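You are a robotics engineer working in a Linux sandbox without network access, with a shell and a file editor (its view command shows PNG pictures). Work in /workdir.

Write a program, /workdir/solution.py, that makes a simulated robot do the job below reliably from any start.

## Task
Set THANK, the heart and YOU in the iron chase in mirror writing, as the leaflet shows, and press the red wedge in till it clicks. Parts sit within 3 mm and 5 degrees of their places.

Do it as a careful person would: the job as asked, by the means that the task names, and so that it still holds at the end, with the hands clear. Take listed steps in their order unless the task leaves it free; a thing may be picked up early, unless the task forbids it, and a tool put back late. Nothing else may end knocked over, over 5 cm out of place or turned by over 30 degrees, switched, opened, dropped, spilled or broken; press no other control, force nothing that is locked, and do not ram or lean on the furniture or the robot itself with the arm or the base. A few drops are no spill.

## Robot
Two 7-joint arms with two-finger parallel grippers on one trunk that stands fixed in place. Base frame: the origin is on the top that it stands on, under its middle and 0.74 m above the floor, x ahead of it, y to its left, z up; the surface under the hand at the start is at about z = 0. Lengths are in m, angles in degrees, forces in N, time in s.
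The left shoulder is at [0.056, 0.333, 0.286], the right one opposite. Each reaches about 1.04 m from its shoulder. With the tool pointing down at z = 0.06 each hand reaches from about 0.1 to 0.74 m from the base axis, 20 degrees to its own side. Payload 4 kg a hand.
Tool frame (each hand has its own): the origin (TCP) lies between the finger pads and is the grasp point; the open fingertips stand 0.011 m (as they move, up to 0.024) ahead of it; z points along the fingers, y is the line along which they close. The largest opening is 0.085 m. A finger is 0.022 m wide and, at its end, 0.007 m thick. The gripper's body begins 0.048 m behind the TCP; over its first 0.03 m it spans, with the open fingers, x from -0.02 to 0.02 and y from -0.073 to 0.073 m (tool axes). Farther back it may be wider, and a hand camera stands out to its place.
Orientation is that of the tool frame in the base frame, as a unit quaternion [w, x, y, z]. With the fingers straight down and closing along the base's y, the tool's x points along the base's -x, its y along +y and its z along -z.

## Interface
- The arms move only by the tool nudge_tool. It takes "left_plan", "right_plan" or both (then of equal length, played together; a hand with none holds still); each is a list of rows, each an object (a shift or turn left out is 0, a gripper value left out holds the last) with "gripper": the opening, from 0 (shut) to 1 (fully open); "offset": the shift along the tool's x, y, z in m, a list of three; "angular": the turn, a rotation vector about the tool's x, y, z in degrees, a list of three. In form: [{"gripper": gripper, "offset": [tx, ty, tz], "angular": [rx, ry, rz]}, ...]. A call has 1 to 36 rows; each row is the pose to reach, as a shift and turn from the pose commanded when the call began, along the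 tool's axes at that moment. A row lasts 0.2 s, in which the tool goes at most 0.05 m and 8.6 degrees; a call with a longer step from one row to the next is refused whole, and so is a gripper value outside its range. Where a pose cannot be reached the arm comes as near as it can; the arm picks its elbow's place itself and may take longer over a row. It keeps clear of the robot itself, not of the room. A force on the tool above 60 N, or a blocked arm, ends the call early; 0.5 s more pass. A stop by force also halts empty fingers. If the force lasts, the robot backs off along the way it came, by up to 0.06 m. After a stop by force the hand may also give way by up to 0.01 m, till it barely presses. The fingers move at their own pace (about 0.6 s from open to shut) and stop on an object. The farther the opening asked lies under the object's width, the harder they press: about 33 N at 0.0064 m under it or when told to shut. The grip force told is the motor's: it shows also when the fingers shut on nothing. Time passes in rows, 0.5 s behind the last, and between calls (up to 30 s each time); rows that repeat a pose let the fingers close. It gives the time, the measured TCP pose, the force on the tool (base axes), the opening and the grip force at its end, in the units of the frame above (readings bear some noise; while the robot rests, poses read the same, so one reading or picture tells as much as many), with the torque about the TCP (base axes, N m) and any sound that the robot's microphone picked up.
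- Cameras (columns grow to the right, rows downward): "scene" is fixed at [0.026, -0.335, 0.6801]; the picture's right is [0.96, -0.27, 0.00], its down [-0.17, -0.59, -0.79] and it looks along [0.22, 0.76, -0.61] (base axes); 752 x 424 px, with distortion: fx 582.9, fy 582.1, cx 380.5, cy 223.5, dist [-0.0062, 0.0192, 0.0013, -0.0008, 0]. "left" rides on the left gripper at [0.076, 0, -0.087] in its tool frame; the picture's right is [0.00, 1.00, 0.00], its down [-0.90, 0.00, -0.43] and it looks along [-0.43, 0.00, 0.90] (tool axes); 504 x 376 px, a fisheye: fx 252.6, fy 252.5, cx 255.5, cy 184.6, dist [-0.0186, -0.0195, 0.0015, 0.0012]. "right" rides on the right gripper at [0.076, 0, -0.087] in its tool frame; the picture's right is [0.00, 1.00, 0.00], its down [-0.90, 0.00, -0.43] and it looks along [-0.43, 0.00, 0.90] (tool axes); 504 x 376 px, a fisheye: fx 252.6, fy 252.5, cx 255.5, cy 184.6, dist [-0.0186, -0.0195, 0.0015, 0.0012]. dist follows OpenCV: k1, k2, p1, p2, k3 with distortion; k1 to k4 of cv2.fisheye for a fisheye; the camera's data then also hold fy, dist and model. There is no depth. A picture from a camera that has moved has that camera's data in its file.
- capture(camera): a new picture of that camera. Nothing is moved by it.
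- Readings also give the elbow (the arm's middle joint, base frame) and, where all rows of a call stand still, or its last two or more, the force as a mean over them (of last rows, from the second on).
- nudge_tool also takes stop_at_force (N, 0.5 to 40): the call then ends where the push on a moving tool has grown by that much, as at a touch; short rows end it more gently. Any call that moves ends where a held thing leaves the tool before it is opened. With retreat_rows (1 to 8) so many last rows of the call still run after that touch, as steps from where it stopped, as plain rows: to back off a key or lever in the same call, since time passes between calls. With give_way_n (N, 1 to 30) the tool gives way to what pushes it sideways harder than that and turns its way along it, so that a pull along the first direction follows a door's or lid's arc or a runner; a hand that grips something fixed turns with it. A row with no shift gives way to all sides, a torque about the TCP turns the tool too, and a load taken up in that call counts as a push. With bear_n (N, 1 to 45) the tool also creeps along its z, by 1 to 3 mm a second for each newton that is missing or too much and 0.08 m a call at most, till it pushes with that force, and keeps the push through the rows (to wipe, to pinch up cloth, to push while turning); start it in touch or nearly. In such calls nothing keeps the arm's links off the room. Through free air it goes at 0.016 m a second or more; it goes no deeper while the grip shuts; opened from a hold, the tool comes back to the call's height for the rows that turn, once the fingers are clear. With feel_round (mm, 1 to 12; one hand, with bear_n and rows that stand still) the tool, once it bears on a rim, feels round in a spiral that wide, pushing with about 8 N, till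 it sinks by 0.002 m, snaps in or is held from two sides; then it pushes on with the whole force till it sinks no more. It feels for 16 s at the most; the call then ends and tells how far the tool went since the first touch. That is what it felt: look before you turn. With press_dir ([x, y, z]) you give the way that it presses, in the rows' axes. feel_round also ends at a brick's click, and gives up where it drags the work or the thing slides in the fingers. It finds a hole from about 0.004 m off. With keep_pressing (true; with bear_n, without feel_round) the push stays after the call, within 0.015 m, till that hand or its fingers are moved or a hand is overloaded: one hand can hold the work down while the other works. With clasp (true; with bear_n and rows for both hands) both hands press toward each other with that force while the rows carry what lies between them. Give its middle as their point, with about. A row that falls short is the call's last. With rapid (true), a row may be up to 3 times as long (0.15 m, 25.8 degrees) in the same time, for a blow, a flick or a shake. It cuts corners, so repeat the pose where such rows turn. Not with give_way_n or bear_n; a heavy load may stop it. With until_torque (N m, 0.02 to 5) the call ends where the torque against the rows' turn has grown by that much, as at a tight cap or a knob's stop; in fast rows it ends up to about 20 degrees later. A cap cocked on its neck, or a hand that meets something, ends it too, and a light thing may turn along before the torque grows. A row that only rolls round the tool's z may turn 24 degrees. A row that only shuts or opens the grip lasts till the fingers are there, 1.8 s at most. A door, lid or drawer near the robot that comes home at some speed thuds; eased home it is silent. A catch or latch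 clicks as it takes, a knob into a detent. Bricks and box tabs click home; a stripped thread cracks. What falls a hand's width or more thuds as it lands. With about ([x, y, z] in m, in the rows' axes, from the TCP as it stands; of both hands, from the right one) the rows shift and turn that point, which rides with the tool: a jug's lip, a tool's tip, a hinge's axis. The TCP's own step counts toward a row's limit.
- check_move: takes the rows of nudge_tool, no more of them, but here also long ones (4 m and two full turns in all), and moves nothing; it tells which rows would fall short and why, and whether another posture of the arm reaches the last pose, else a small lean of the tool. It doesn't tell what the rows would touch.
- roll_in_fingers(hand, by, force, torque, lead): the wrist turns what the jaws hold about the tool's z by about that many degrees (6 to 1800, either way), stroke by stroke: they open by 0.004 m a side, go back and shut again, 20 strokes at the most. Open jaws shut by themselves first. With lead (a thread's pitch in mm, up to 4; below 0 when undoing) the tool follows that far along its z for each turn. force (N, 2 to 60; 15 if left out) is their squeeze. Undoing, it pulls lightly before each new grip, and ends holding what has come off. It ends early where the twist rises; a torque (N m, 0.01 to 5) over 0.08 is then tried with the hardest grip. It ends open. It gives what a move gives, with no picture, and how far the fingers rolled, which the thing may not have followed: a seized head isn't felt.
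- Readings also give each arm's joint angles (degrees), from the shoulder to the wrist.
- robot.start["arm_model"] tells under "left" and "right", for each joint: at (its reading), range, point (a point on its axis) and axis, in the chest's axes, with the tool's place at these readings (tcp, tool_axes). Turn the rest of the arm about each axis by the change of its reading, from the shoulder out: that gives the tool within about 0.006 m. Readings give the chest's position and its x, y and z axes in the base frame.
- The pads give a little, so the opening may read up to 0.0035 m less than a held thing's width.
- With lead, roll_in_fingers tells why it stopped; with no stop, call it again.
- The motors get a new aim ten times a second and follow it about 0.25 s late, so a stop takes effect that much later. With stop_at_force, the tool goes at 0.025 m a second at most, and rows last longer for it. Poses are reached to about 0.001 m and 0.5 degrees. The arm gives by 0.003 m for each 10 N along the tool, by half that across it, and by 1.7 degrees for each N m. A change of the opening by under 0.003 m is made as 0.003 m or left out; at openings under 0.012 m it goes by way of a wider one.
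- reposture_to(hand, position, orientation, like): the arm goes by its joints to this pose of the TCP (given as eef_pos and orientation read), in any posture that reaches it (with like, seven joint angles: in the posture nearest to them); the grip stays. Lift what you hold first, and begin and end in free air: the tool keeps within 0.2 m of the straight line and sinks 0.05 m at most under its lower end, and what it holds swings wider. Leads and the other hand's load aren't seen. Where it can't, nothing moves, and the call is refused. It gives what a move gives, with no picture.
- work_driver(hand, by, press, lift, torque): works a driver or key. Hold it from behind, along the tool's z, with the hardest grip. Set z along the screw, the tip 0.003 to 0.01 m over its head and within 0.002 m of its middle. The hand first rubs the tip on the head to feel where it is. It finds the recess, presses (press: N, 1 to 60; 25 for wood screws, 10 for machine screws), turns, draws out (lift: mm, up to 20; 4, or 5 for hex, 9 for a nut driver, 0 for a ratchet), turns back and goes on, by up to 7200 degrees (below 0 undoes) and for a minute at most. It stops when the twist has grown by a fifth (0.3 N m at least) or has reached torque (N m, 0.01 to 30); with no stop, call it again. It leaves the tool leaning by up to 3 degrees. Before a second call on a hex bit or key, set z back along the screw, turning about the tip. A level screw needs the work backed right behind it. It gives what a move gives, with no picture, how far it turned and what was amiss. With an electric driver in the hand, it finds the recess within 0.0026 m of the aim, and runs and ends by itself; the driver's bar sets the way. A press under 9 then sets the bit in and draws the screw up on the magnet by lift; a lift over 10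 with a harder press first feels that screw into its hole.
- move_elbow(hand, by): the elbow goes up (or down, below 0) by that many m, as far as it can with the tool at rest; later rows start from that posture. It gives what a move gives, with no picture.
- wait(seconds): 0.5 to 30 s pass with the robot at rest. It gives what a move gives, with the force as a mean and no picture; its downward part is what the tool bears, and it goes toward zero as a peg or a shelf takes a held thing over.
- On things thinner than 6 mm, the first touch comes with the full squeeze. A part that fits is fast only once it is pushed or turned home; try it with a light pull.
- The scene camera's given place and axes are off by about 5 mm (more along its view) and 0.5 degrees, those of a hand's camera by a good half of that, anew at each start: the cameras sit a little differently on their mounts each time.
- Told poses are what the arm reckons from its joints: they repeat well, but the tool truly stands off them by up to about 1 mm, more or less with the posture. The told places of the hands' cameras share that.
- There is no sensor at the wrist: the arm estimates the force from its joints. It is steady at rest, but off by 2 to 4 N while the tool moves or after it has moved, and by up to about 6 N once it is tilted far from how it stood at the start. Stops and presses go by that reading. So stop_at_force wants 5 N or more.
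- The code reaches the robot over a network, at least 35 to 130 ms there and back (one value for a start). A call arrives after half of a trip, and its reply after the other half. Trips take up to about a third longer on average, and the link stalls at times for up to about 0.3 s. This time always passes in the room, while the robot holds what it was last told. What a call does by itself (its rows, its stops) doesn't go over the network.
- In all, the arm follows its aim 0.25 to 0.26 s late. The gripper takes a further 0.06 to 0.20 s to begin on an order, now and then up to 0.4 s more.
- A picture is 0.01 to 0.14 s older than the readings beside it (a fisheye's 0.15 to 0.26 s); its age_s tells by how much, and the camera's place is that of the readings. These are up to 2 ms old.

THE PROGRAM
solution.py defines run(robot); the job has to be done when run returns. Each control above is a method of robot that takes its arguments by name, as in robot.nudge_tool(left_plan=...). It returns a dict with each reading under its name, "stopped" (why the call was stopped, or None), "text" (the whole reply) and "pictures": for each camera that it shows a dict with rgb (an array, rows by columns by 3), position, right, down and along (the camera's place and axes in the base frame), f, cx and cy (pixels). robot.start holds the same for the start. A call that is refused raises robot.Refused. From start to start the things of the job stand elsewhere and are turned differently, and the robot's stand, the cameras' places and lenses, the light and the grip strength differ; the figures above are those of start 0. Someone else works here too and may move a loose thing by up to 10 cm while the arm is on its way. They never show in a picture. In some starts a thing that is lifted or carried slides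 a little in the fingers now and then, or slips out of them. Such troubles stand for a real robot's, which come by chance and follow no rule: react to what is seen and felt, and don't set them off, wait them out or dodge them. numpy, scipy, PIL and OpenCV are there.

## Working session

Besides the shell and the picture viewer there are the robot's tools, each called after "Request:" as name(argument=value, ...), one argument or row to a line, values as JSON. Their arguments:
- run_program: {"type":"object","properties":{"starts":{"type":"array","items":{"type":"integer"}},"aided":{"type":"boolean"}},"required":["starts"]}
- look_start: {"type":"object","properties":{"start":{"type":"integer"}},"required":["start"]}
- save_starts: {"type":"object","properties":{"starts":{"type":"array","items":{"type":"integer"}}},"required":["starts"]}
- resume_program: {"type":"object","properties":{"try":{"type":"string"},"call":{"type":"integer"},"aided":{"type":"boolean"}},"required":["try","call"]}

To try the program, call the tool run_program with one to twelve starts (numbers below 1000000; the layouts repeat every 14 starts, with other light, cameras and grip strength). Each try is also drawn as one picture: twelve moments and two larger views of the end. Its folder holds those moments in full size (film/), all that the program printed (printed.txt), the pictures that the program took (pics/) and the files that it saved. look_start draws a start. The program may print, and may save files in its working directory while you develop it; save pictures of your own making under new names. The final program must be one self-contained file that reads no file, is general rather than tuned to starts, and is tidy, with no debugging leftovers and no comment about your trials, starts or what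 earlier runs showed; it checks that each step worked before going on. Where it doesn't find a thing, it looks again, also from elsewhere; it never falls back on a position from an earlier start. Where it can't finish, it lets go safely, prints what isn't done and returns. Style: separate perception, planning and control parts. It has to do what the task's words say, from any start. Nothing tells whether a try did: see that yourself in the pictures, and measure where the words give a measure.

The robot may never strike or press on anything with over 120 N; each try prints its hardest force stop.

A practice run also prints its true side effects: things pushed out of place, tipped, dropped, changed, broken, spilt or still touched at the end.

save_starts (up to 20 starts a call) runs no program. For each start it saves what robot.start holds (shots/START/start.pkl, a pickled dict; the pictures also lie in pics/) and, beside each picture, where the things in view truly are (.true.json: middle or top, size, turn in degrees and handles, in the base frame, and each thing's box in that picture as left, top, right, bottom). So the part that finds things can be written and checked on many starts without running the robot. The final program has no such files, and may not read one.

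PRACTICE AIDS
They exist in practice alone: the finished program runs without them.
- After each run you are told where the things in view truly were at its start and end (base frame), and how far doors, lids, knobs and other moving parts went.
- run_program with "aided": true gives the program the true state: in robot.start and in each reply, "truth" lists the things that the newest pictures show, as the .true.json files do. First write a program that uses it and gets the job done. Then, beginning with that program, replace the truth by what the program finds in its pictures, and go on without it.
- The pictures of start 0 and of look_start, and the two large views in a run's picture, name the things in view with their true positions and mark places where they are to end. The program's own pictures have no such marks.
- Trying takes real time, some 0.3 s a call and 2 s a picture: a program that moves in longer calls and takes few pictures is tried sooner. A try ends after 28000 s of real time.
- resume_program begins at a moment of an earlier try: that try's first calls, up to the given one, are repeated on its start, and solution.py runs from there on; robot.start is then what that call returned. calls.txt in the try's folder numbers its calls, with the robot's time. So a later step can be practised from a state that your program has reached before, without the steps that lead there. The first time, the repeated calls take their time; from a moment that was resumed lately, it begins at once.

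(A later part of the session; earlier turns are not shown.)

View /workdir/v/s0.png

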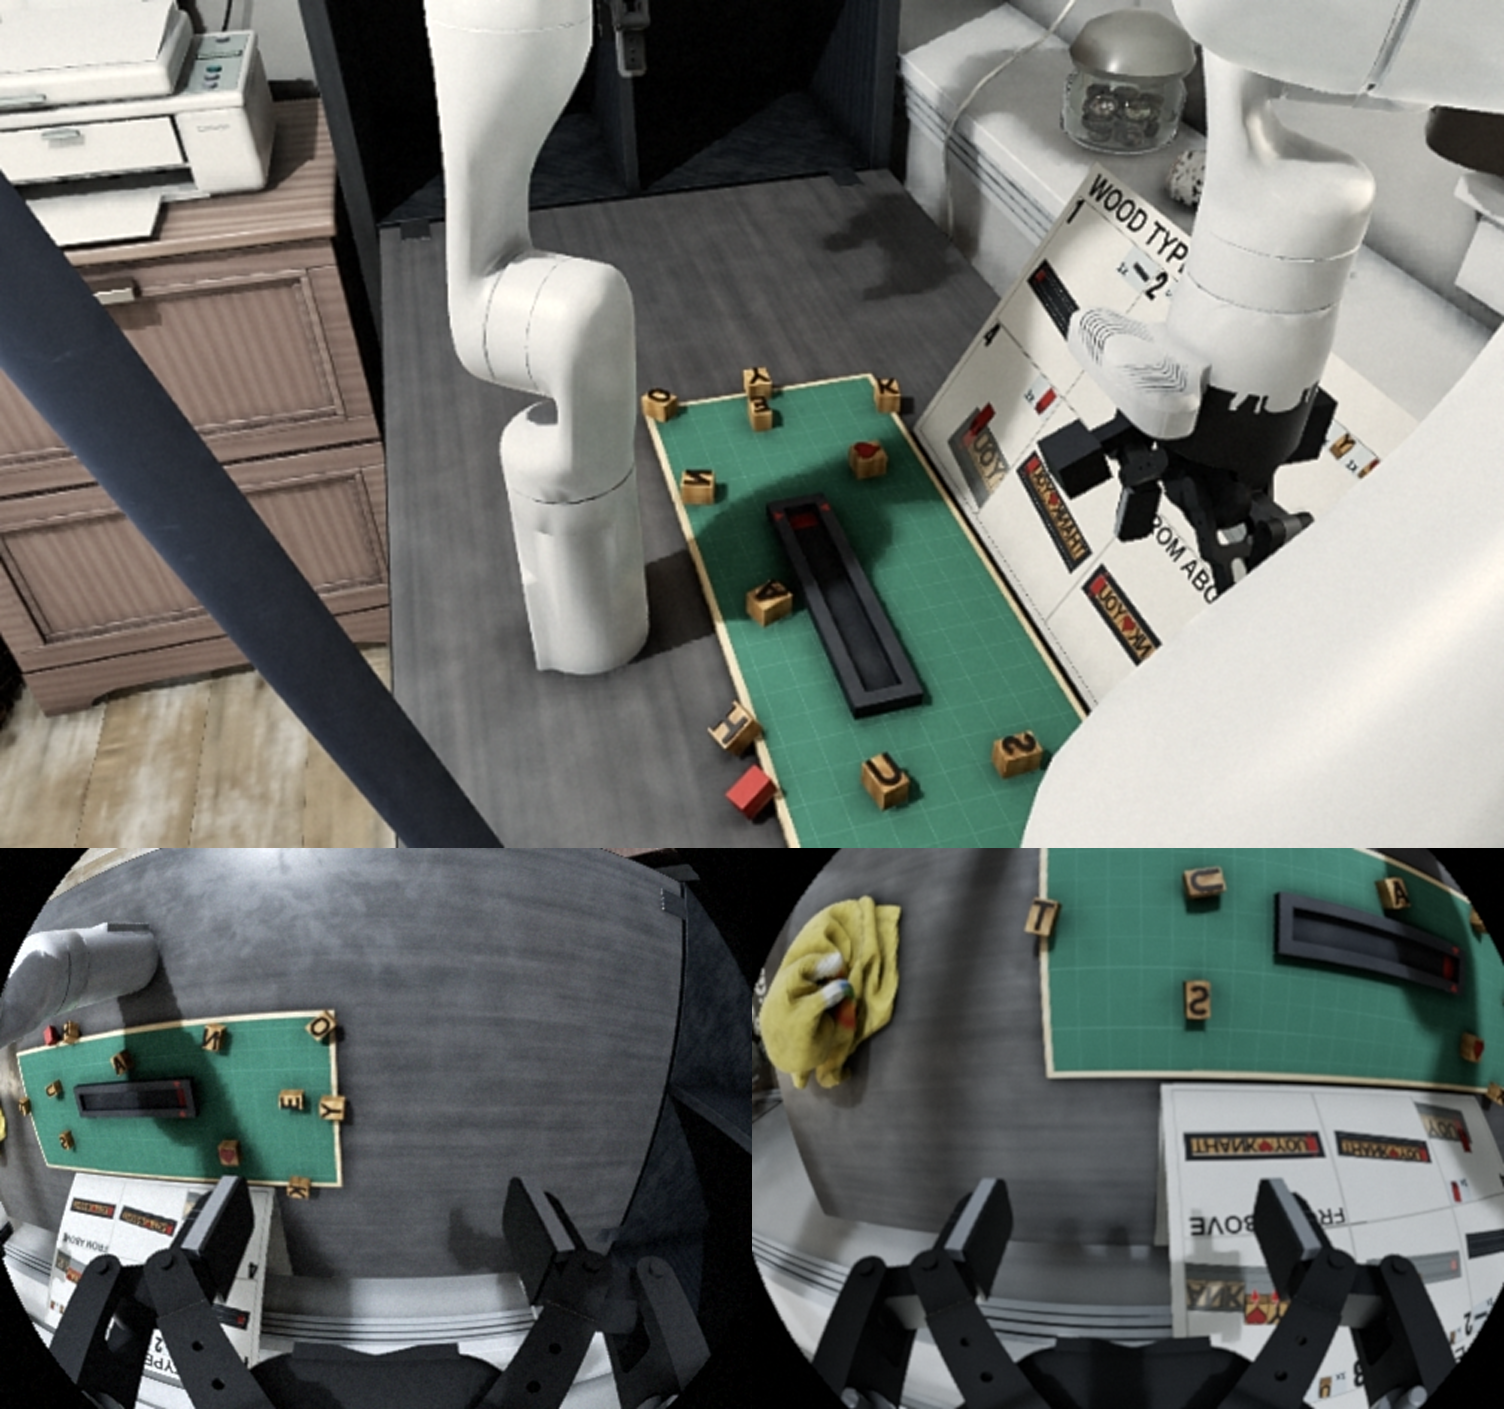

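View /workdir/v/s7.png

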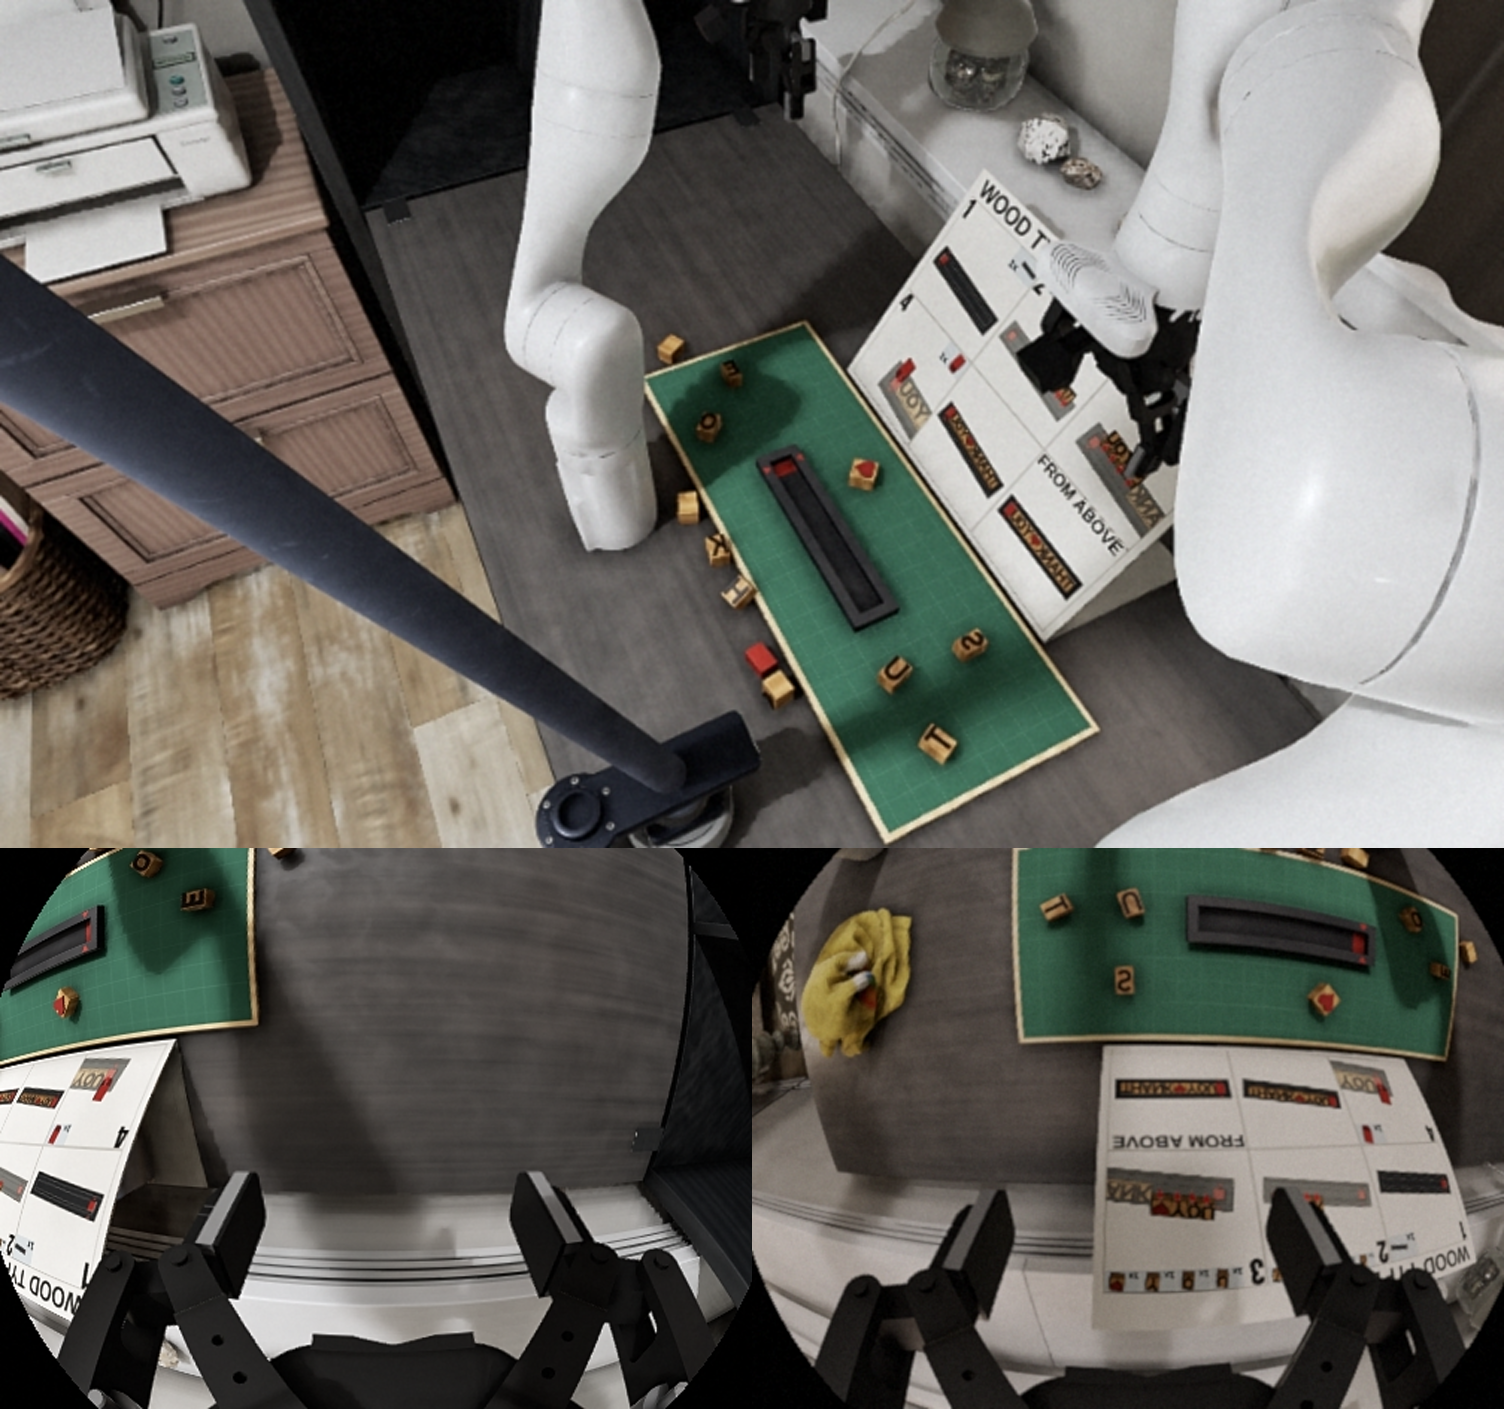

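Request:
look_start(
  start=1,
)

```text
clock: 0.0
left_eef_pos: [0.3577, 0.5317, 0.3335]
left_orientation: [0.0, 0.0, 1.0, 0.0]
left_ft_force: [0.0, 0.0, 0.0]
left_ft_torque: [0.0, 0.0, 0.0]
left_gripper_width: 0.0853
left_grasp_force: 0.0
left_joint angles: [-10.8, 6.9, 27.0, 94.8, -3.2, 79.0, -141.8]
left_elbow: [0.111, 0.3458, 0.703]
right_eef_pos: [0.3748, 0.0231, 0.2774]
right_orientation: [-0.001, 0.0, 1.0, -0.001]
right_ft_force: [0.0, 0.0, 0.0]
right_ft_torque: [0.0, 0.0, 0.0]
right_gripper_width: 0.0853
right_grasp_force: 0.1
right_joint angles: [47.9, 23.9, -0.3, 81.5, 0.1, 74.7, 131.8]
right_elbow: [0.1781, -0.2069, 0.67]
chest position: [0.0001, -0.0001, 0.2858]
chest axes: [[1.0, 0.0, 0.0], [0.0, 1.0, 0.0], [0.0, 0.0, 1.0]]
pictures: runs/002_start1/pics/000_scene.png, runs/002_start1/pics/000_right.png, runs/002_start1/pics/000_left.png
```

View /workdir/runs/002_start1/pics/000_scene.png

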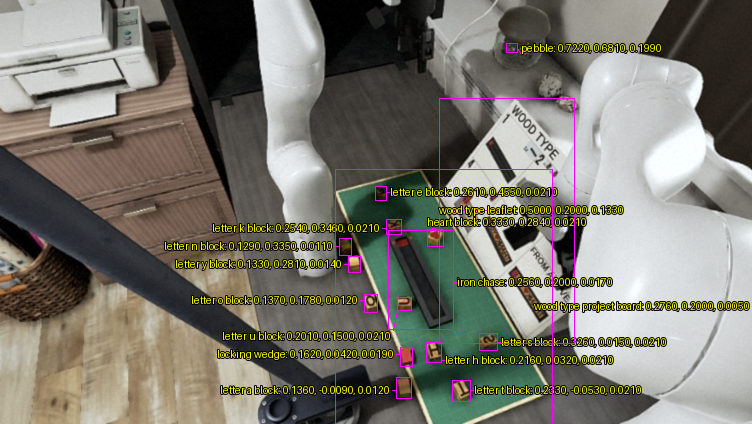

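```bash
cd /workdir; ls -R runs; python3 -c "
import pickle, cv2, numpy as np
L=[]
for s in range(14):
    d=pickle.load(open(f'shots/{s}/start.pkl','rb'))['pictures']
    L.append(cv2.resize(d['scene']['rgb'],(564,318),interpolation=cv2.INTER_AREA))
L.append(L[0]*0)
cv2.imwrite('v/all.png',np.vstack([np.hstack(L[i:i+3]) for i in range(0,15,3)])[...,::-1])
"
```

```text
runs:
002_start1

runs/002_start1:
pics

runs/002_start1/pics:
000_left.json
000_left.png
000_right.json
000_right.png
000_scene.json
000_scene.png
```

View /workdir/v/all.png

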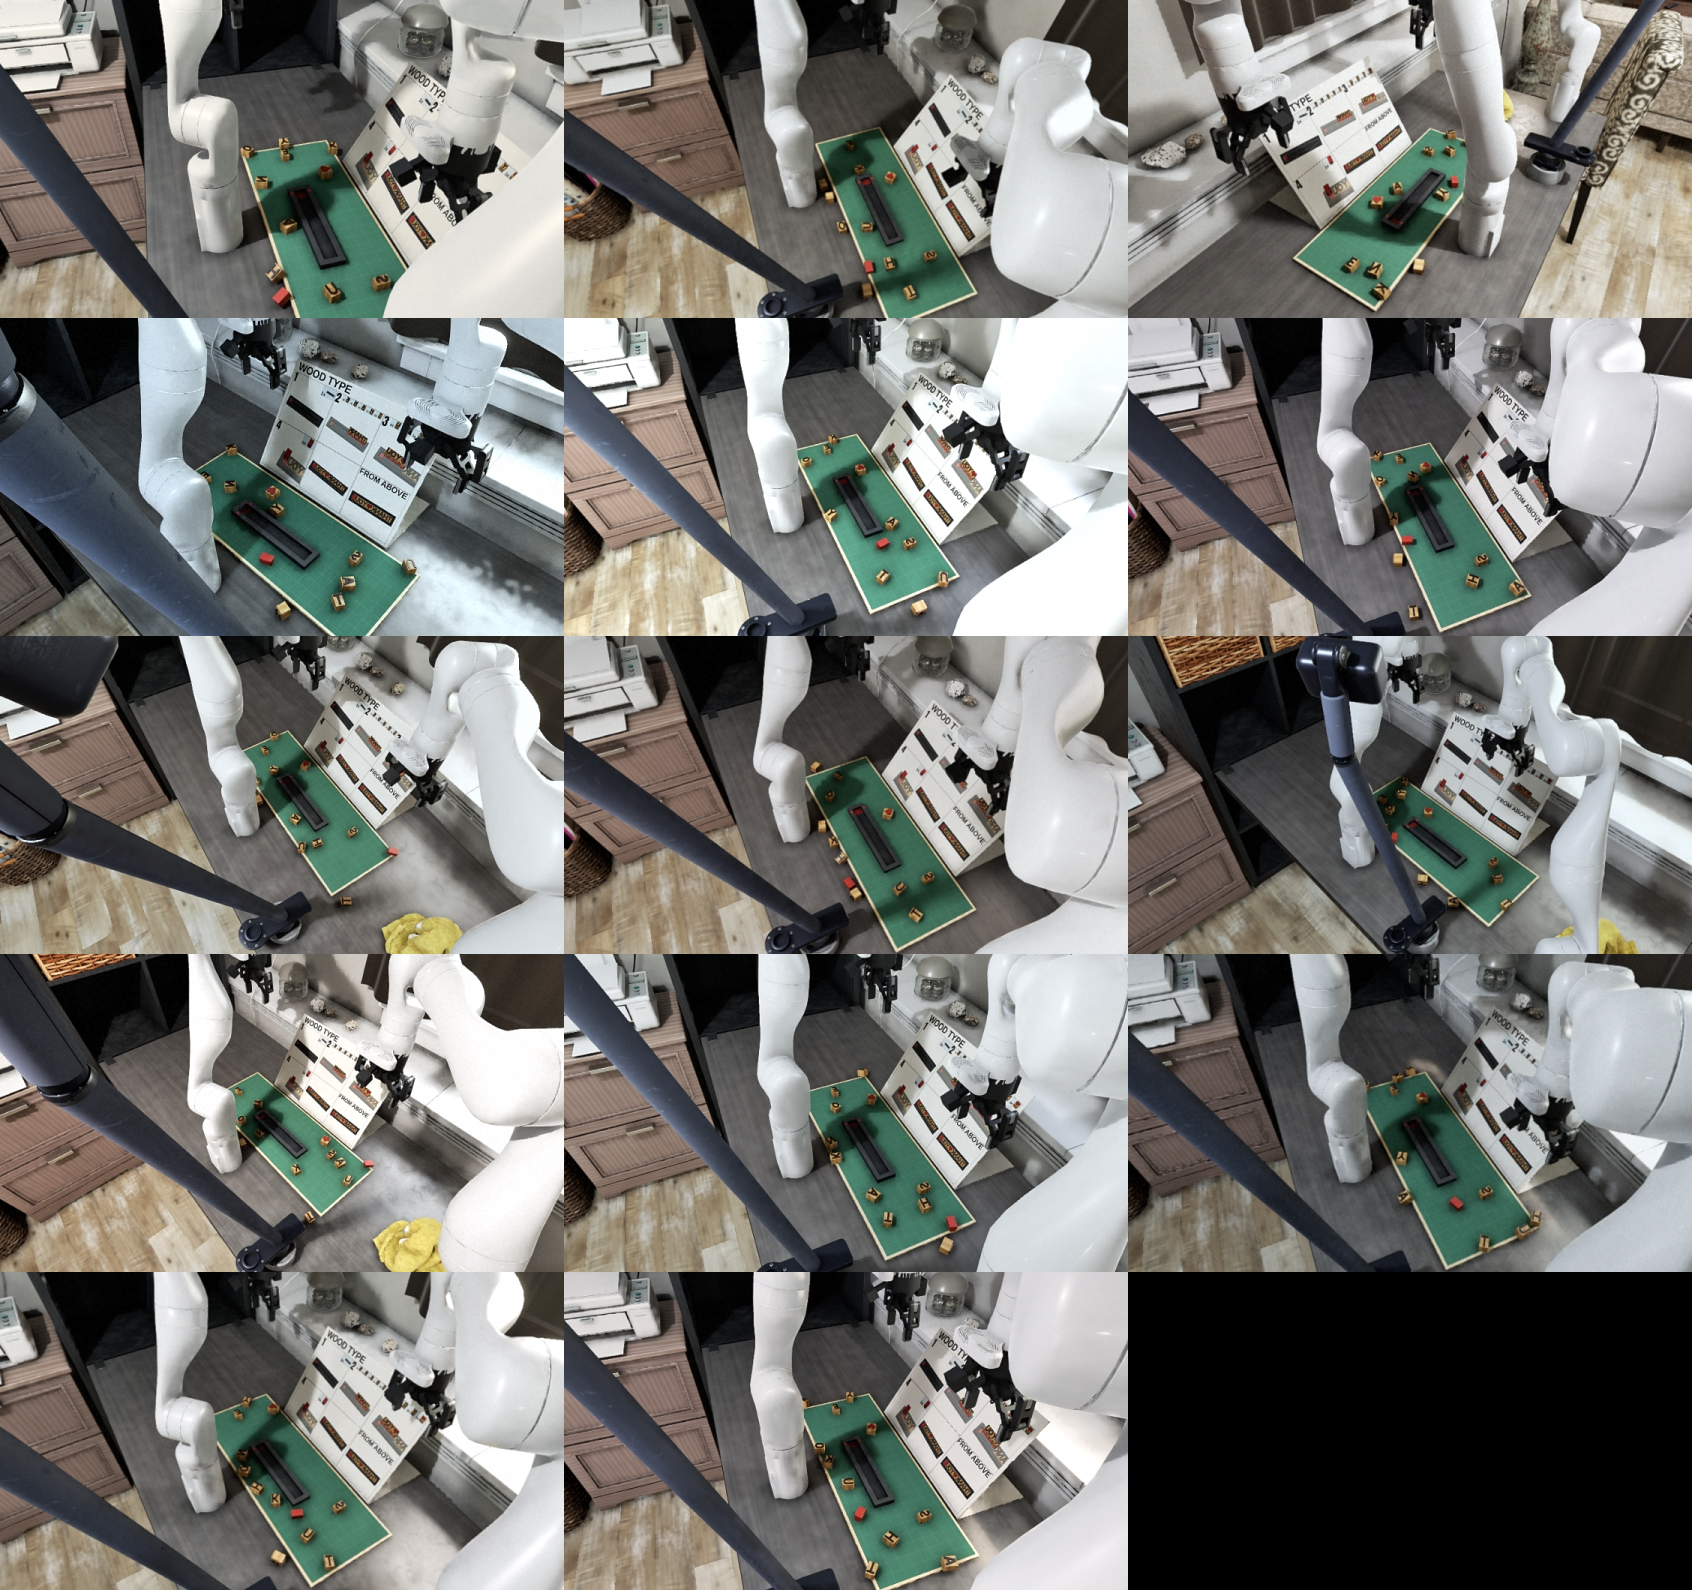

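```bash
cd /workdir; cat > solution.py <<'E'
import os, pickle, math
import numpy as np
from scipy.spatial.transform import Rotation as Rot

def pose(r, hand):
    q = r[hand+'_orientation']
    return np.array(r[hand+'_eef_pos']), Rot.from_quat([q[1],q[2],q[3],q[0]]).as_matrix()

def rows_to(p0,R0,p1,R1,g=None,step=0.04,ang=7.5):
    d = R0.T@(np.array(p1)-p0); rv = Rot.from_matrix(R0.T@R1).as_rotvec(degrees=True)
    n = max(1,math.ceil(np.linalg.norm(d)/step), math.ceil(np.linalg.norm(rv)/ang))
    rows=[{'offset':(d*(i+1)/n).tolist(),'angular':(rv*(i+1)/n).tolist()} for i in range(n)]
    if g is not None:
        for r in rows: r['gripper']=g
    return rows
DOWN=np.diag([-1.,1,-1])
def E(seq,a): return Rot.from_euler(seq,a,degrees=True).as_matrix()
def run(robot):
    print(os.getcwd(), os.listdir('.'), os.path.exists('/workdir/shots'))
    st=[robot.start]
    def go(hand,p,R,g=None):
        p0,R0=pose(st[0],hand)
        rows=rows_to(p0,R0,p,R,g)
        c=robot.check_move(**{hand+'_plan':rows})
        print('CHECK',{k:v for k,v in c.items() if k!='pictures'})
        r=robot.nudge_tool(**{hand+'_plan':rows})
        print(r['text'], list(r.keys()), list(r.get('pictures',{}).keys()))
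        st[0]=r
        return r
    def cap(c):
        r=robot.capture(camera=c); print('CAP',r['text'],list(r.keys()),list(r['pictures'].keys())); return r
    go('right',[0.33,0.2,0.25],E('y',-25)@DOWN); cap('right')
    go('right',[0.36,0.2,0.13],E('y',-25)@DOWN); cap('right')
    go('right',[0.36,0.3,0.13],E('y',-25)@DOWN); cap('right')
    go('right',[0.36,0.38,0.13],E('x',15)@E('y',-25)@DOWN); cap('right')
    go('right',[0.38,0.38,0.22],E('x',15)@E('y',-25)@DOWN); cap('right')
    go('right',[0.40,0.28,0.22],E('x',5)@E('y',-25)@DOWN); cap('right')
    go('right',[0.40,0.18,0.22],E('y',-25)@DOWN); cap('right')
    go('right',[0.256,0.25,0.1],E('z',90)@DOWN); cap('right')
    go('right',[0.256,0.24,0.05],E('z',90)@DOWN); cap('right')
    go('right',[0.256,0.42,0.06],E('x',20)@E('z',90)@DOWN); cap('right');cap('scene');cap('left')
E
```

```text
(no output)
```

Request:
run_program(
  starts=[0],
  aided=true,
)

```text
start 0: the program ran to its end; ended at 19 s after 32 calls; force stops 0; side effects: none; picture: runs/003_start0/film.png
truly, at the start (base frame, m): letter t block middle [0.258, -0.004, 0.021], turned 74.0 degrees; letter h block middle [0.144, 0.192, 0.017], turned 111.0 degrees; letter a block middle [0.2, 0.304, 0.021], turned 112.0 degrees; letter n block middle [0.178, 0.461, 0.021], turned -108.0 degrees; letter k block middle [0.391, 0.551, 0.021], turned 169.0 degrees; heart block middle [0.338, 0.459, 0.021], turned 90.0 degrees; letter y block middle [0.272, 0.605, 0.021], turned 177.0 degrees; letter o block middle [0.17, 0.596, 0.021], turned -140.0 degrees; letter u block middle [0.23, 0.119, 0.021], turned 14.0 degrees; locking wedge middle [0.142, 0.136, 0.015], turned 114.0 degrees; letter s block middle [0.326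, 0.115, 0.021], turned -87.0 degrees; wood type leaflet middle [0.5, 0.3, 0.133], turned -90.0 degrees; iron chase middle [0.256, 0.3, 0.017], turned -90.0 degrees; wood type project board middle [0.276, 0.3, 0.005], turned -90.0 degrees; letter e block middle [0.261, 0.555, 0.021], turned -2.0 degrees; yellow rainbow t-shirt middle [0.294, -0.249, 0.033], its own corners (two of the hem, then the upper outer ends) [[0.228, -0.252, 0.002], [0.284, -0.254, 0.001], [0.322, -0.347, 0.001], [0.236, -0.171, 0.006]], the middle of its top edge [0.377, -0.255, 0.002], 20% lying open
truly, at the end (base frame, m): letter t block middle [0.258, -0.004, 0.021], turned 74.0 degrees; letter h block middle [0.144, 0.192, 0.017], turned 111.0 degrees; letter a block middle [0.2, 0.304, 0.021], turned 112.0 degrees; letter n block middle [0.178, 0.461, 0.021], turned -108.0 degrees; letter k block middle [0.391, 0.551, 0.021], turned 169.0 degrees; heart block middle [0.338, 0.459, 0.021], turned 90.0 degrees; letter y block middle [0.272, 0.605, 0.021], turned 177.0 degrees; letter o block middle [0.17, 0.596, 0.021], turned -140.0 degrees; letter u block middle [0.23, 0.119, 0.021], turned 14.0 degrees; locking wedge middle [0.142, 0.136, 0.015], turned 114.0 degrees; iron chase middle [0.256, 0.3, 0.017], turned -90.0 degrees; wood type project board middle [0.276, 0.3, 0.005], turned -90.0 degrees; letter e block middle [0.261, 0.555, 0.021], turned -2.0 degrees; wood type leaflet middle [0.5, 0.3, 0.133], turned -90.0 degrees
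-140.0, 'tilt': 0, 'foot_top_z': [0.009, 0.032]}, {'name': 'letter u block', 'centre': [0.23, 0.119, 0.021], 'size': [0.02, 0.028, 0.023], 'yaw': 14.0, 'tilt': 0, 'foot_top_z': [0.009, 0.032]}, {'name': 'locking wedge', 'centre': [0.142, 0.136, 0.015], 'size': [0.018, 0.028, 0.02], 'yaw': 114.0, 'tilt': 21, 'foot_top_z': [-0.001, 0.03]}, {'name': 'iron chase', 'centre': [0.256, 0.3, 0.017], 'size': [0.239, 0.053, 0.016], 'yaw': -90.0, 'tilt': 0, 'foot_top_z': [0.009, 0.025]}, {'name': 'wood type project board', 'centre': [0.276, 0.3, 0.005], 'size': [0.62, 0.24, 0.009], 'yaw': -90.0, 'tilt': 0, 'foot_top_z': [0.0, 0.009]}, {'name': 'letter s block', 'centre': [0.326, 0.115, 0.021], 'size': [0.018, 0.028, 0.023], 'yaw': -87.0, 'tilt': 0, 'foot_top_z': [0.009, 0.032]}, {'name': 'wood type leaflet', 'centre': [0.5, 0.3, 0.133], 'size': [0.42, 0.193, 0.265], 'yaw': -90.0, 'tilt': 0, 'foot_top_z': [0.0, 0.265]}, {'name': 'letter e block', 'centre': [0.261, 0.555, 0.021], 'size': [0.017, 0.028, 0.023], 'yaw': -2.0, 'tilt': 0, 'foot_top_z': [0.009, 0.032]}]}
clock: 18.8
left_eef_pos: [0.1695, 0.6627, 0.3538]
left_orientation: [0.0, 0.0, 1.0, 0.0]
left_ft_force: [0.0, 0.0, 0.1]
left_ft_torque: [0.01, -0.01, 0.0]
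left_gripper_width: 0.0852
left_grasp_force: 0.1
left_joint angles: [-52.6, 5.0, 21.6, 93.0, -1.8, 82.4, -105.7]
left_elbow: [0.079, 0.364, 0.7049]
right_eef_pos: [0.2568, 0.4201, 0.0604]
right_orientation: [0.117, -0.697, 0.697, 0.122]
right_ft_force: [1.0, -0.4, 0.9]
right_ft_torque: [-0.11, 0.25, 0.09]
right_gripper_width: 0.0852
right_grasp_force: 0.0
right_joint angles: [57.9, 74.4, -55.6, 43.8, 54.8, 60.1, 176.2]
right_elbow: [0.2808, 0.008, 0.4041]
right joints allow a turn about the tool's z of: [360.0, 0.0]
chest position: [0.0002, 0.0001, 0.2858]
chest axes: [[1.0, 0.0, 0.0], [0.0, 1.0, 0.0], [0.0, 0.0, 1.0]] ['stopped', 'text', 'clock', 'left_eef_pos', 'left_orientation', 'left_ft_force', 'left_ft_torque', 'left_gripper_width', 'left_grasp_force', 'left_joint angles', 'left_elbow', 'right_eef_pos', 'right_orientation', 'right_ft_force', 'right_ft_torque', 'right_gripper_width', 'right_grasp_force', 'right_joint angles', 'right_elbow', "right joints allow a turn about the tool's z of", 'chest position', 'chest axes', 'truth', 'pictures'] []
CAP taken ['stopped', 'text', 'taken', 'truth', 'pictures'] ['right']
CAP taken ['stopped', 'text', 'taken', 'truth', 'pictures'] ['scene']
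CAP taken ['stopped', 'text', 'taken', 'truth', 'pictures'] ['left']
```

```bash
cd /workdir; ls runs/003_start0 runs/003_start0/*/; cat runs/003_start0/calls.txt | head -20; cut -c1-600 runs/003_start0/printed.txt | grep -v '^left_\|^chest' | head -60
cat > mont.py <<'E'
import sys,cv2,numpy as np
def mont(files,out,cols=3,scale=1.0):
    L=[]
    for f in files:
        im=cv2.imread(f) if isinstance(f,str) else f
        im=cv2.resize(im,None,fx=scale,fy=scale,interpolation=cv2.INTER_CUBIC if scale>=1 else cv2.INTER_AREA)
        if isinstance(f,str): cv2.putText(im,f.split('/')[-1][:-4],(5,15),0,0.5,(0,255,255),1)
        L.append(im)
    h=max(i.shape[0] for i in L); w=max(i.shape[1] for i in L)
    L=[cv2.copyMakeBorder(i,0,h-i.shape[0],0,w-i.shape[1],0) for i in L]
    while len(L)%cols: L.append(L[0]*0)
    cv2.imwrite(out,np.vstack([np.hstack(L[i:i+cols]) for i in range(0,len(L),cols)]))
if __name__=='__main__':
    mont(sys.argv[4:],sys.argv[1],int(sys.argv[2]),float(sys.argv[3]))
E
python3 mont.py v/m.png 3 1.2 $(ls runs/003_start0/pics/*right.png | tail -10 | head -9)
```

```text
runs/003_start0:
calls.txt
film
film.png
pics
printed.txt
solution.py

runs/003_start0/film/:
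00_0s.png
01_0s.png
02_6s.png
03_6s.png
04_12s.png
05_12s.png
06_17s.png
07_17s.png
08_19s.png
09_19s.png
10_19s.png
11_19s.png

runs/003_start0/pics/:
000_left.json
000_left.png
000_right.json
000_right.png
000_scene.json
000_scene.png
003_right.json
003_right.png
006_right.json
006_right.png
010_right.json
010_right.png
013_right.json
013_right.png
016_right.json
016_right.png
019_right.json
019_right.png
023_right.json
023_right.png
026_right.json
026_right.png
030_right.json
030_right.png
033_right.json
033_right.png
034_scene.json
034_scene.png
035_left.json
035_left.png
1 0.1 s check_move
2 1.8 s nudge_tool
3 1.9 s capture
4 2.0 s check_move
5 3.5 s nudge_tool
6 3.5 s capture
7 3.6 s check_move
8 5.6 s nudge_tool
9 5.6 s capture
10 5.7 s check_move
11 6.9 s nudge_tool
12 7.0 s capture
13 7.0 s check_move
14 9.1 s nudge_tool
15 9.1 s capture
16 9.2 s check_move
17 10.4 s nudge_tool
18 10.4 s capture
19 10.5 s check_move
20 11.8 s nudge_tool
/workdir/runs/003_start0 ['.link', 'solution.py', 'printed.txt', 'pics'] True
CHECK {'stopped': None, 'text': 'every row is in reach', 'every row is in reach': '', 'truth': [{'name': 'letter t block', 'centre': [0.258, -0.004, 0.021], 'size': [0.019, 0.028, 0.023], 'yaw': 74.0, 'tilt': 0, 'foot_top_z': [0.009, 0.032]}, {'name': 'letter h block', 'centre': [0.144, 0.192, 0.017], 'size': [0.022, 0.028, 0.023], 'yaw': 111.0, 'tilt': 31, 'foot_top_z': [0.0, 0.034]}, {'name': 'letter a block', 'centre': [0.2, 0.304, 0.021], 'size': [0.023, 0.028, 0.023], 'yaw': 112.0, 'tilt': 0, 'foot_top_z': [0.009, 0.032]}, {'name': 'letter n block', 'centre': [0.178, 0.461, 0.021], 'size'
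clock: 1.8
right_eef_pos: [0.3296, 0.2011, 0.2501]
right_orientation: [0.216, 0.0, 0.976, 0.0]
right_ft_force: [1.8, -0.7, 0.9]
right_ft_torque: [0.24, 0.27, 0.21]
right_gripper_width: 0.0852
right_grasp_force: 0.0
right_joint angles: [80.0, 36.2, 8.8, 71.4, 20.4, 66.5, 99.6]
right_elbow: [0.1091, -0.0851, 0.625]
right joints allow a turn about the tool's z of: [240.0, -90.0]
CAP taken ['stopped', 'text', 'taken', 'truth', 'pictures'] ['right']
CHECK {'stopped': None, 'text': 'every row is in reach', 'every row is in reach': '', 'truth': [{'name': 'letter t block', 'centre': [0.258, -0.004, 0.021], 'size': [0.019, 0.028, 0.023], 'yaw': 74.0, 'tilt': 0, 'foot_top_z': [0.009, 0.032]}, {'name': 'letter h block', 'centre': [0.144, 0.192, 0.017], 'size': [0.022, 0.028, 0.023], 'yaw': 111.0, 'tilt': 31, 'foot_top_z': [0.0, 0.034]}, {'name': 'letter a block', 'centre': [0.2, 0.304, 0.021], 'size': [0.023, 0.028, 0.023], 'yaw': 112.0, 'tilt': 0, 'foot_top_z': [0.009, 0.032]}, {'name': 'letter n block', 'centre': [0.178, 0.461, 0.021], 'size'
clock: 3.5
right_eef_pos: [0.3608, 0.199, 0.1296]
right_orientation: [0.215, 0.001, 0.977, 0.0]
right_ft_force: [1.8, -2.8, 0.4]
right_ft_torque: [0.51, 0.39, 0.31]
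right_gripper_width: 0.0852
right_grasp_force: 0.1
right_joint angles: [76.8, 44.5, 8.6, 79.6, 23.0, 50.1, 94.9]
right_elbow: [0.1331, -0.0431, 0.5849]
right joints allow a turn about the tool's z of: [220.0, -100.0]
CAP taken ['stopped', 'text', 'taken', 'truth', 'pictures'] ['right']
CHECK {'stopped': None, 'text': 'every row is in reach', 'every row is in reach': '', 'truth': [{'name': 'letter t block', 'centre': [0.258, -0.004, 0.021], 'size': [0.019, 0.028, 0.023], 'yaw': 74.0, 'tilt': 0, 'foot_top_z': [0.009, 0.032]}, {'name': 'letter h block', 'centre': [0.144, 0.192, 0.017], 'size': [0.022, 0.028, 0.023], 'yaw': 111.0, 'tilt': 31, 'foot_top_z': [0.0, 0.034]}, {'name': 'letter a block', 'centre': [0.2, 0.304, 0.021], 'size': [0.023, 0.028, 0.023], 'yaw': 112.0, 'tilt': 0, 'foot_top_z': [0.009, 0.032]}, {'name': 'letter n block', 'centre': [0.178, 0.461, 0.021], 'size'
clock: 5.6
right_eef_pos: [0.3602, 0.3, 0.1312]
right_orientation: [0.219, 0.0, 0.976, -0.002]
right_ft_force: [1.8, -1.7, 0.8]
right_ft_torque: [0.23, 0.39, 0.2]
right_gripper_width: 0.0852
right_grasp_force: 0.1
right_joint angles: [77.9, 57.5, 7.8, 51.4, 19.5, 65.6, 98.7]
right_elbow: [0.14, 0.0159, 0.5109]
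right joints allow a turn about the tool's z of: [310.0, -90.0]
CAP taken ['stopped', 'text', 'taken', 'truth', 'pictures'] ['right']
CHECK {'stopped': None, 'text': 'every row is in reach', 'every row is in reach': '', 'truth': [{'name': 'letter t block', 'centre': [0.258, -0.004, 0.021], 'size': [0.019, 0.028, 0.023], 'yaw': 74.0, 'tilt': 0, 'foot_top_z': [0.009, 0.032]}, {'name': 'letter h block', 'centre': [0.144, 0.192, 0.017], 'size': [0.022, 0.028, 0.023], 'yaw': 111.0, 'tilt': 31, 'foot_top_z': [0.0, 0.034]}, {'name': 'letter a block', 'centre': [0.2, 0.304, 0.021], 'size': [0.023, 0.028, 0.023], 'yaw': 112.0, 'tilt': 0, 'foot_top_z': [0.009, 0.032]}, {'name': 'letter n block', 'centre': [0.178, 0.461, 0.021], 'size'
clock: 6.9
right_eef_pos: [0.3601, 0.3799, 0.1292]
right_orientation: [0.213, 0.027, 0.968, 0.129]
right_ft_force: [2.8, -2.0, 1.2]
right_ft_torque: [0.4, 0.46, 0.35]
right_gripper_width: 0.0852
right_grasp_force: 0.1
right_joint angles: [77.3, 59.0, 6.5, 49.8, 18.5, 51.9, 92.8]
right_elbow: [0.1449, 0.0209, 0.5021]
right joints allow a turn about the tool's z of: [300.0, -90.0]
CAP taken ['stopped', 'text', 'taken', 'truth', 'pictures'] ['right']
CHECK {'stopped': None, 'text': 'every row is in reach', 'every row is in reach': '', 'truth': [{'name': 'letter t block', 'centre': [0.258, -0.004, 0.021], 'size': [0.019, 0.028, 0.023], 'yaw': 74.0, 'tilt': 0, 'foot_top_z': [0.009, 0.032]}, {'name': 'letter h block', 'centre': [0.144, 0.192, 0.017], 'size': [0.022, 0.028, 0.023], 'yaw': 111.0, 'tilt': 31, 'foot_top_z': [0.0, 0.034]}, {'name': 'letter a block', 'centre': [0.2, 0.304, 0.021], 'size': [0.023, 0.028, 0.023], 'yaw': 112.0, 'tilt': 0, 'foot_top_z': [0.009, 0.032]}, {'name': 'letter n block', 'centre': [0.178, 0.461, 0.021], 'size'
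clock: 9.1
right_eef_pos: [0.3786, 0.3806, 0.2194]
right_orientation: [0.215, 0.028, 0.968, 0.127]
right_ft_force: [0.1, -1.8, 2.9]
right_ft_torque: [0.33, 0.29, 0.36]
right_gripper_width: 0.0852
right_grasp_force: 0.0
right_joint angles: [74.8, 56.7, 4.4, 38.1, 17.8, 65.0, 98.8]
right_elbow: [0.157, 0.0077, 0.516]
right joints allow a turn about the tool's z of: [290.0, -80.0]
```

View /workdir/v/m.png

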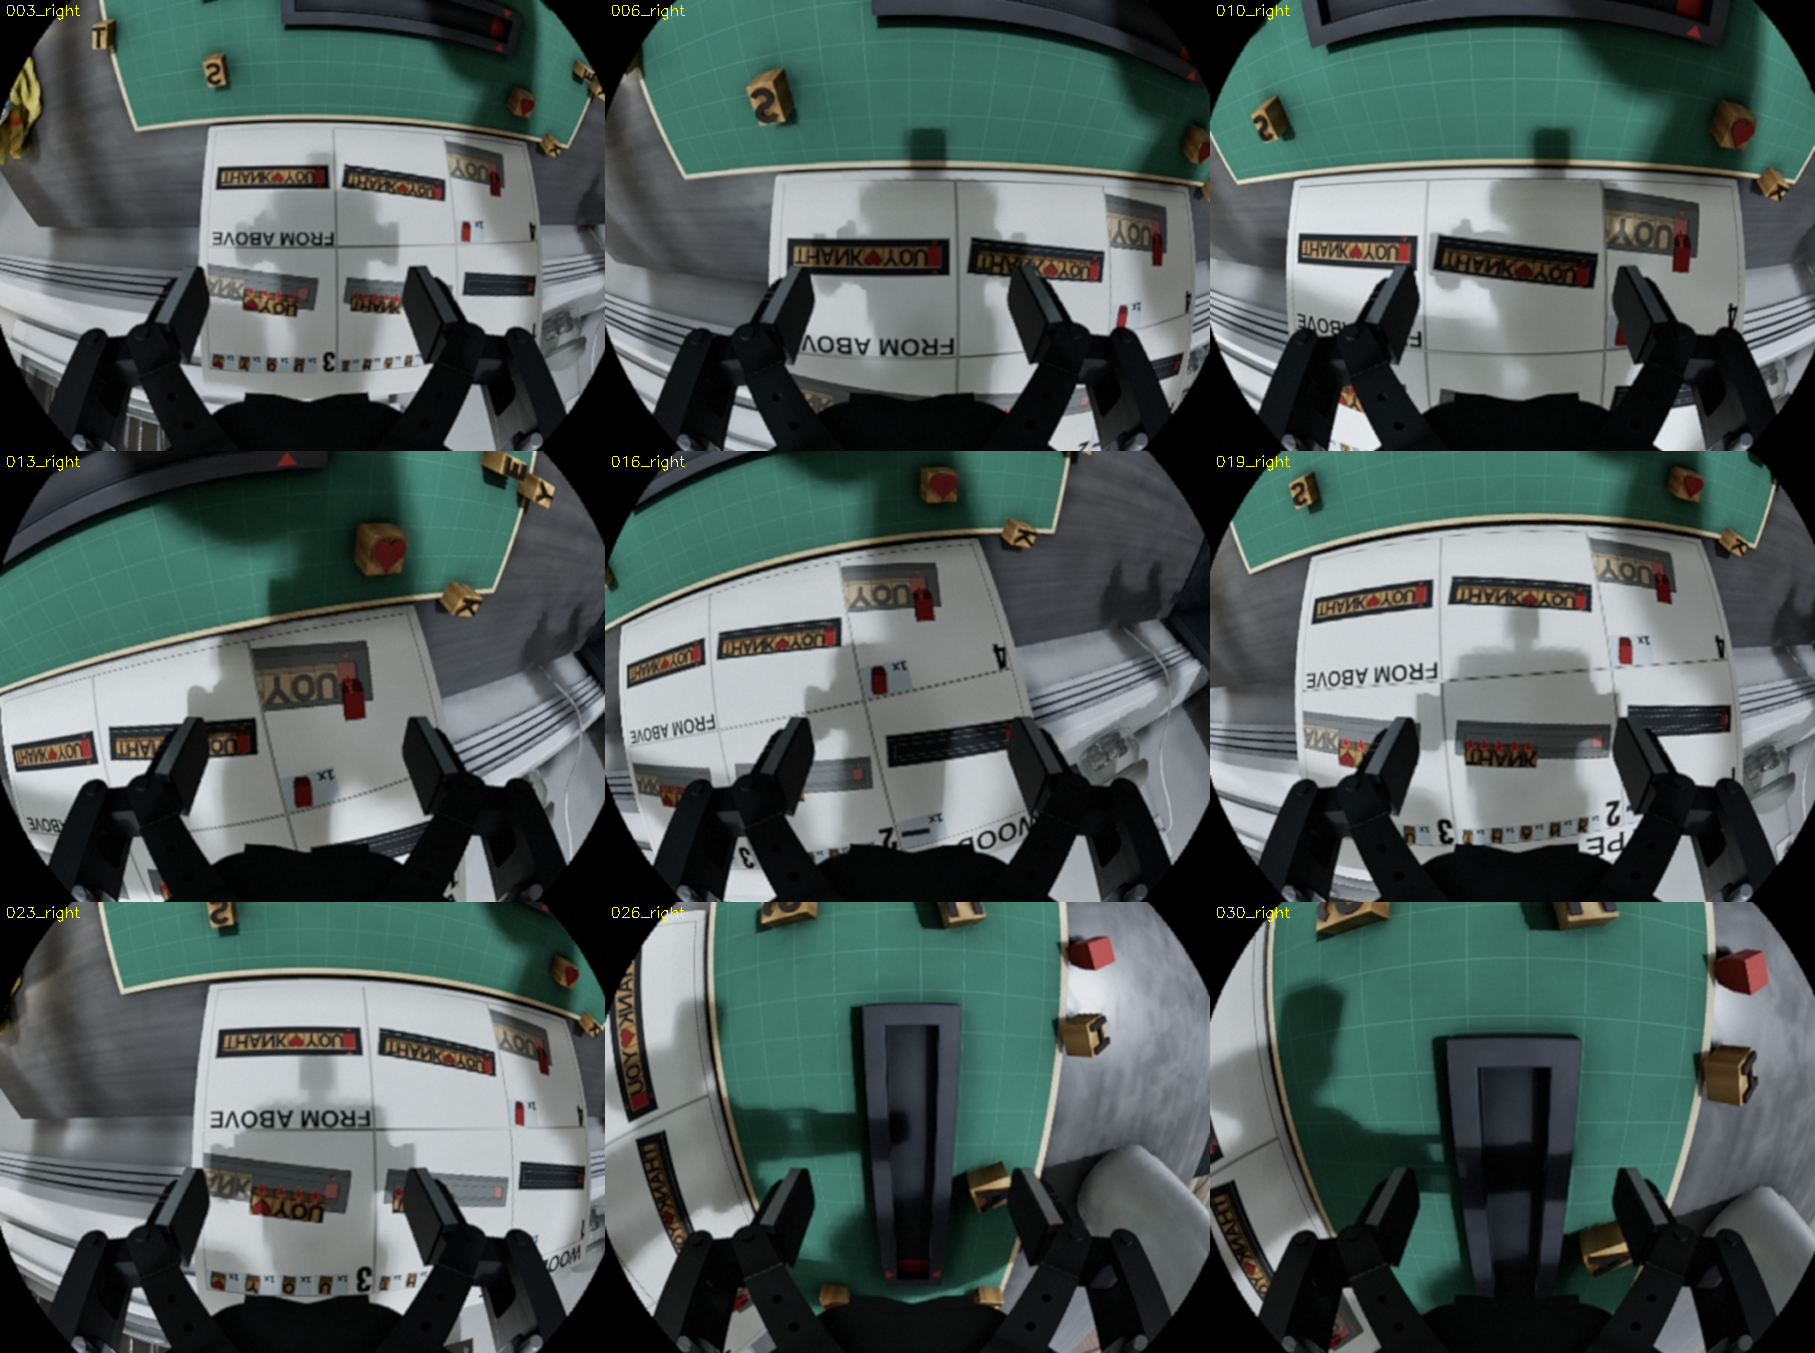

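```bash
cd /workdir; python3 - <<'E'
import cv2,numpy as np
from mont import mont
P='runs/003_start0/pics/'
def crop(f,x0,y0,x1,y1,s,rot=True):
    im=cv2.imread(P+f)[y0:y1,x0:x1]
    im=cv2.resize(im,None,fx=s,fy=s,interpolation=cv2.INTER_CUBIC)
    im=(255*(im/255.)**0.7).astype('uint8')
    return im[::-1,::-1].copy() if rot else im
mont([crop('006_right.png',140,170,300,260,5),crop('013_right.png',190,130,350,310,4),crop('023_right.png',150,180,400,340,3.2),crop('033_right.png',130,40,380,300,3,False)],'v/m.png',2)
E
```

```text
(no output)
```

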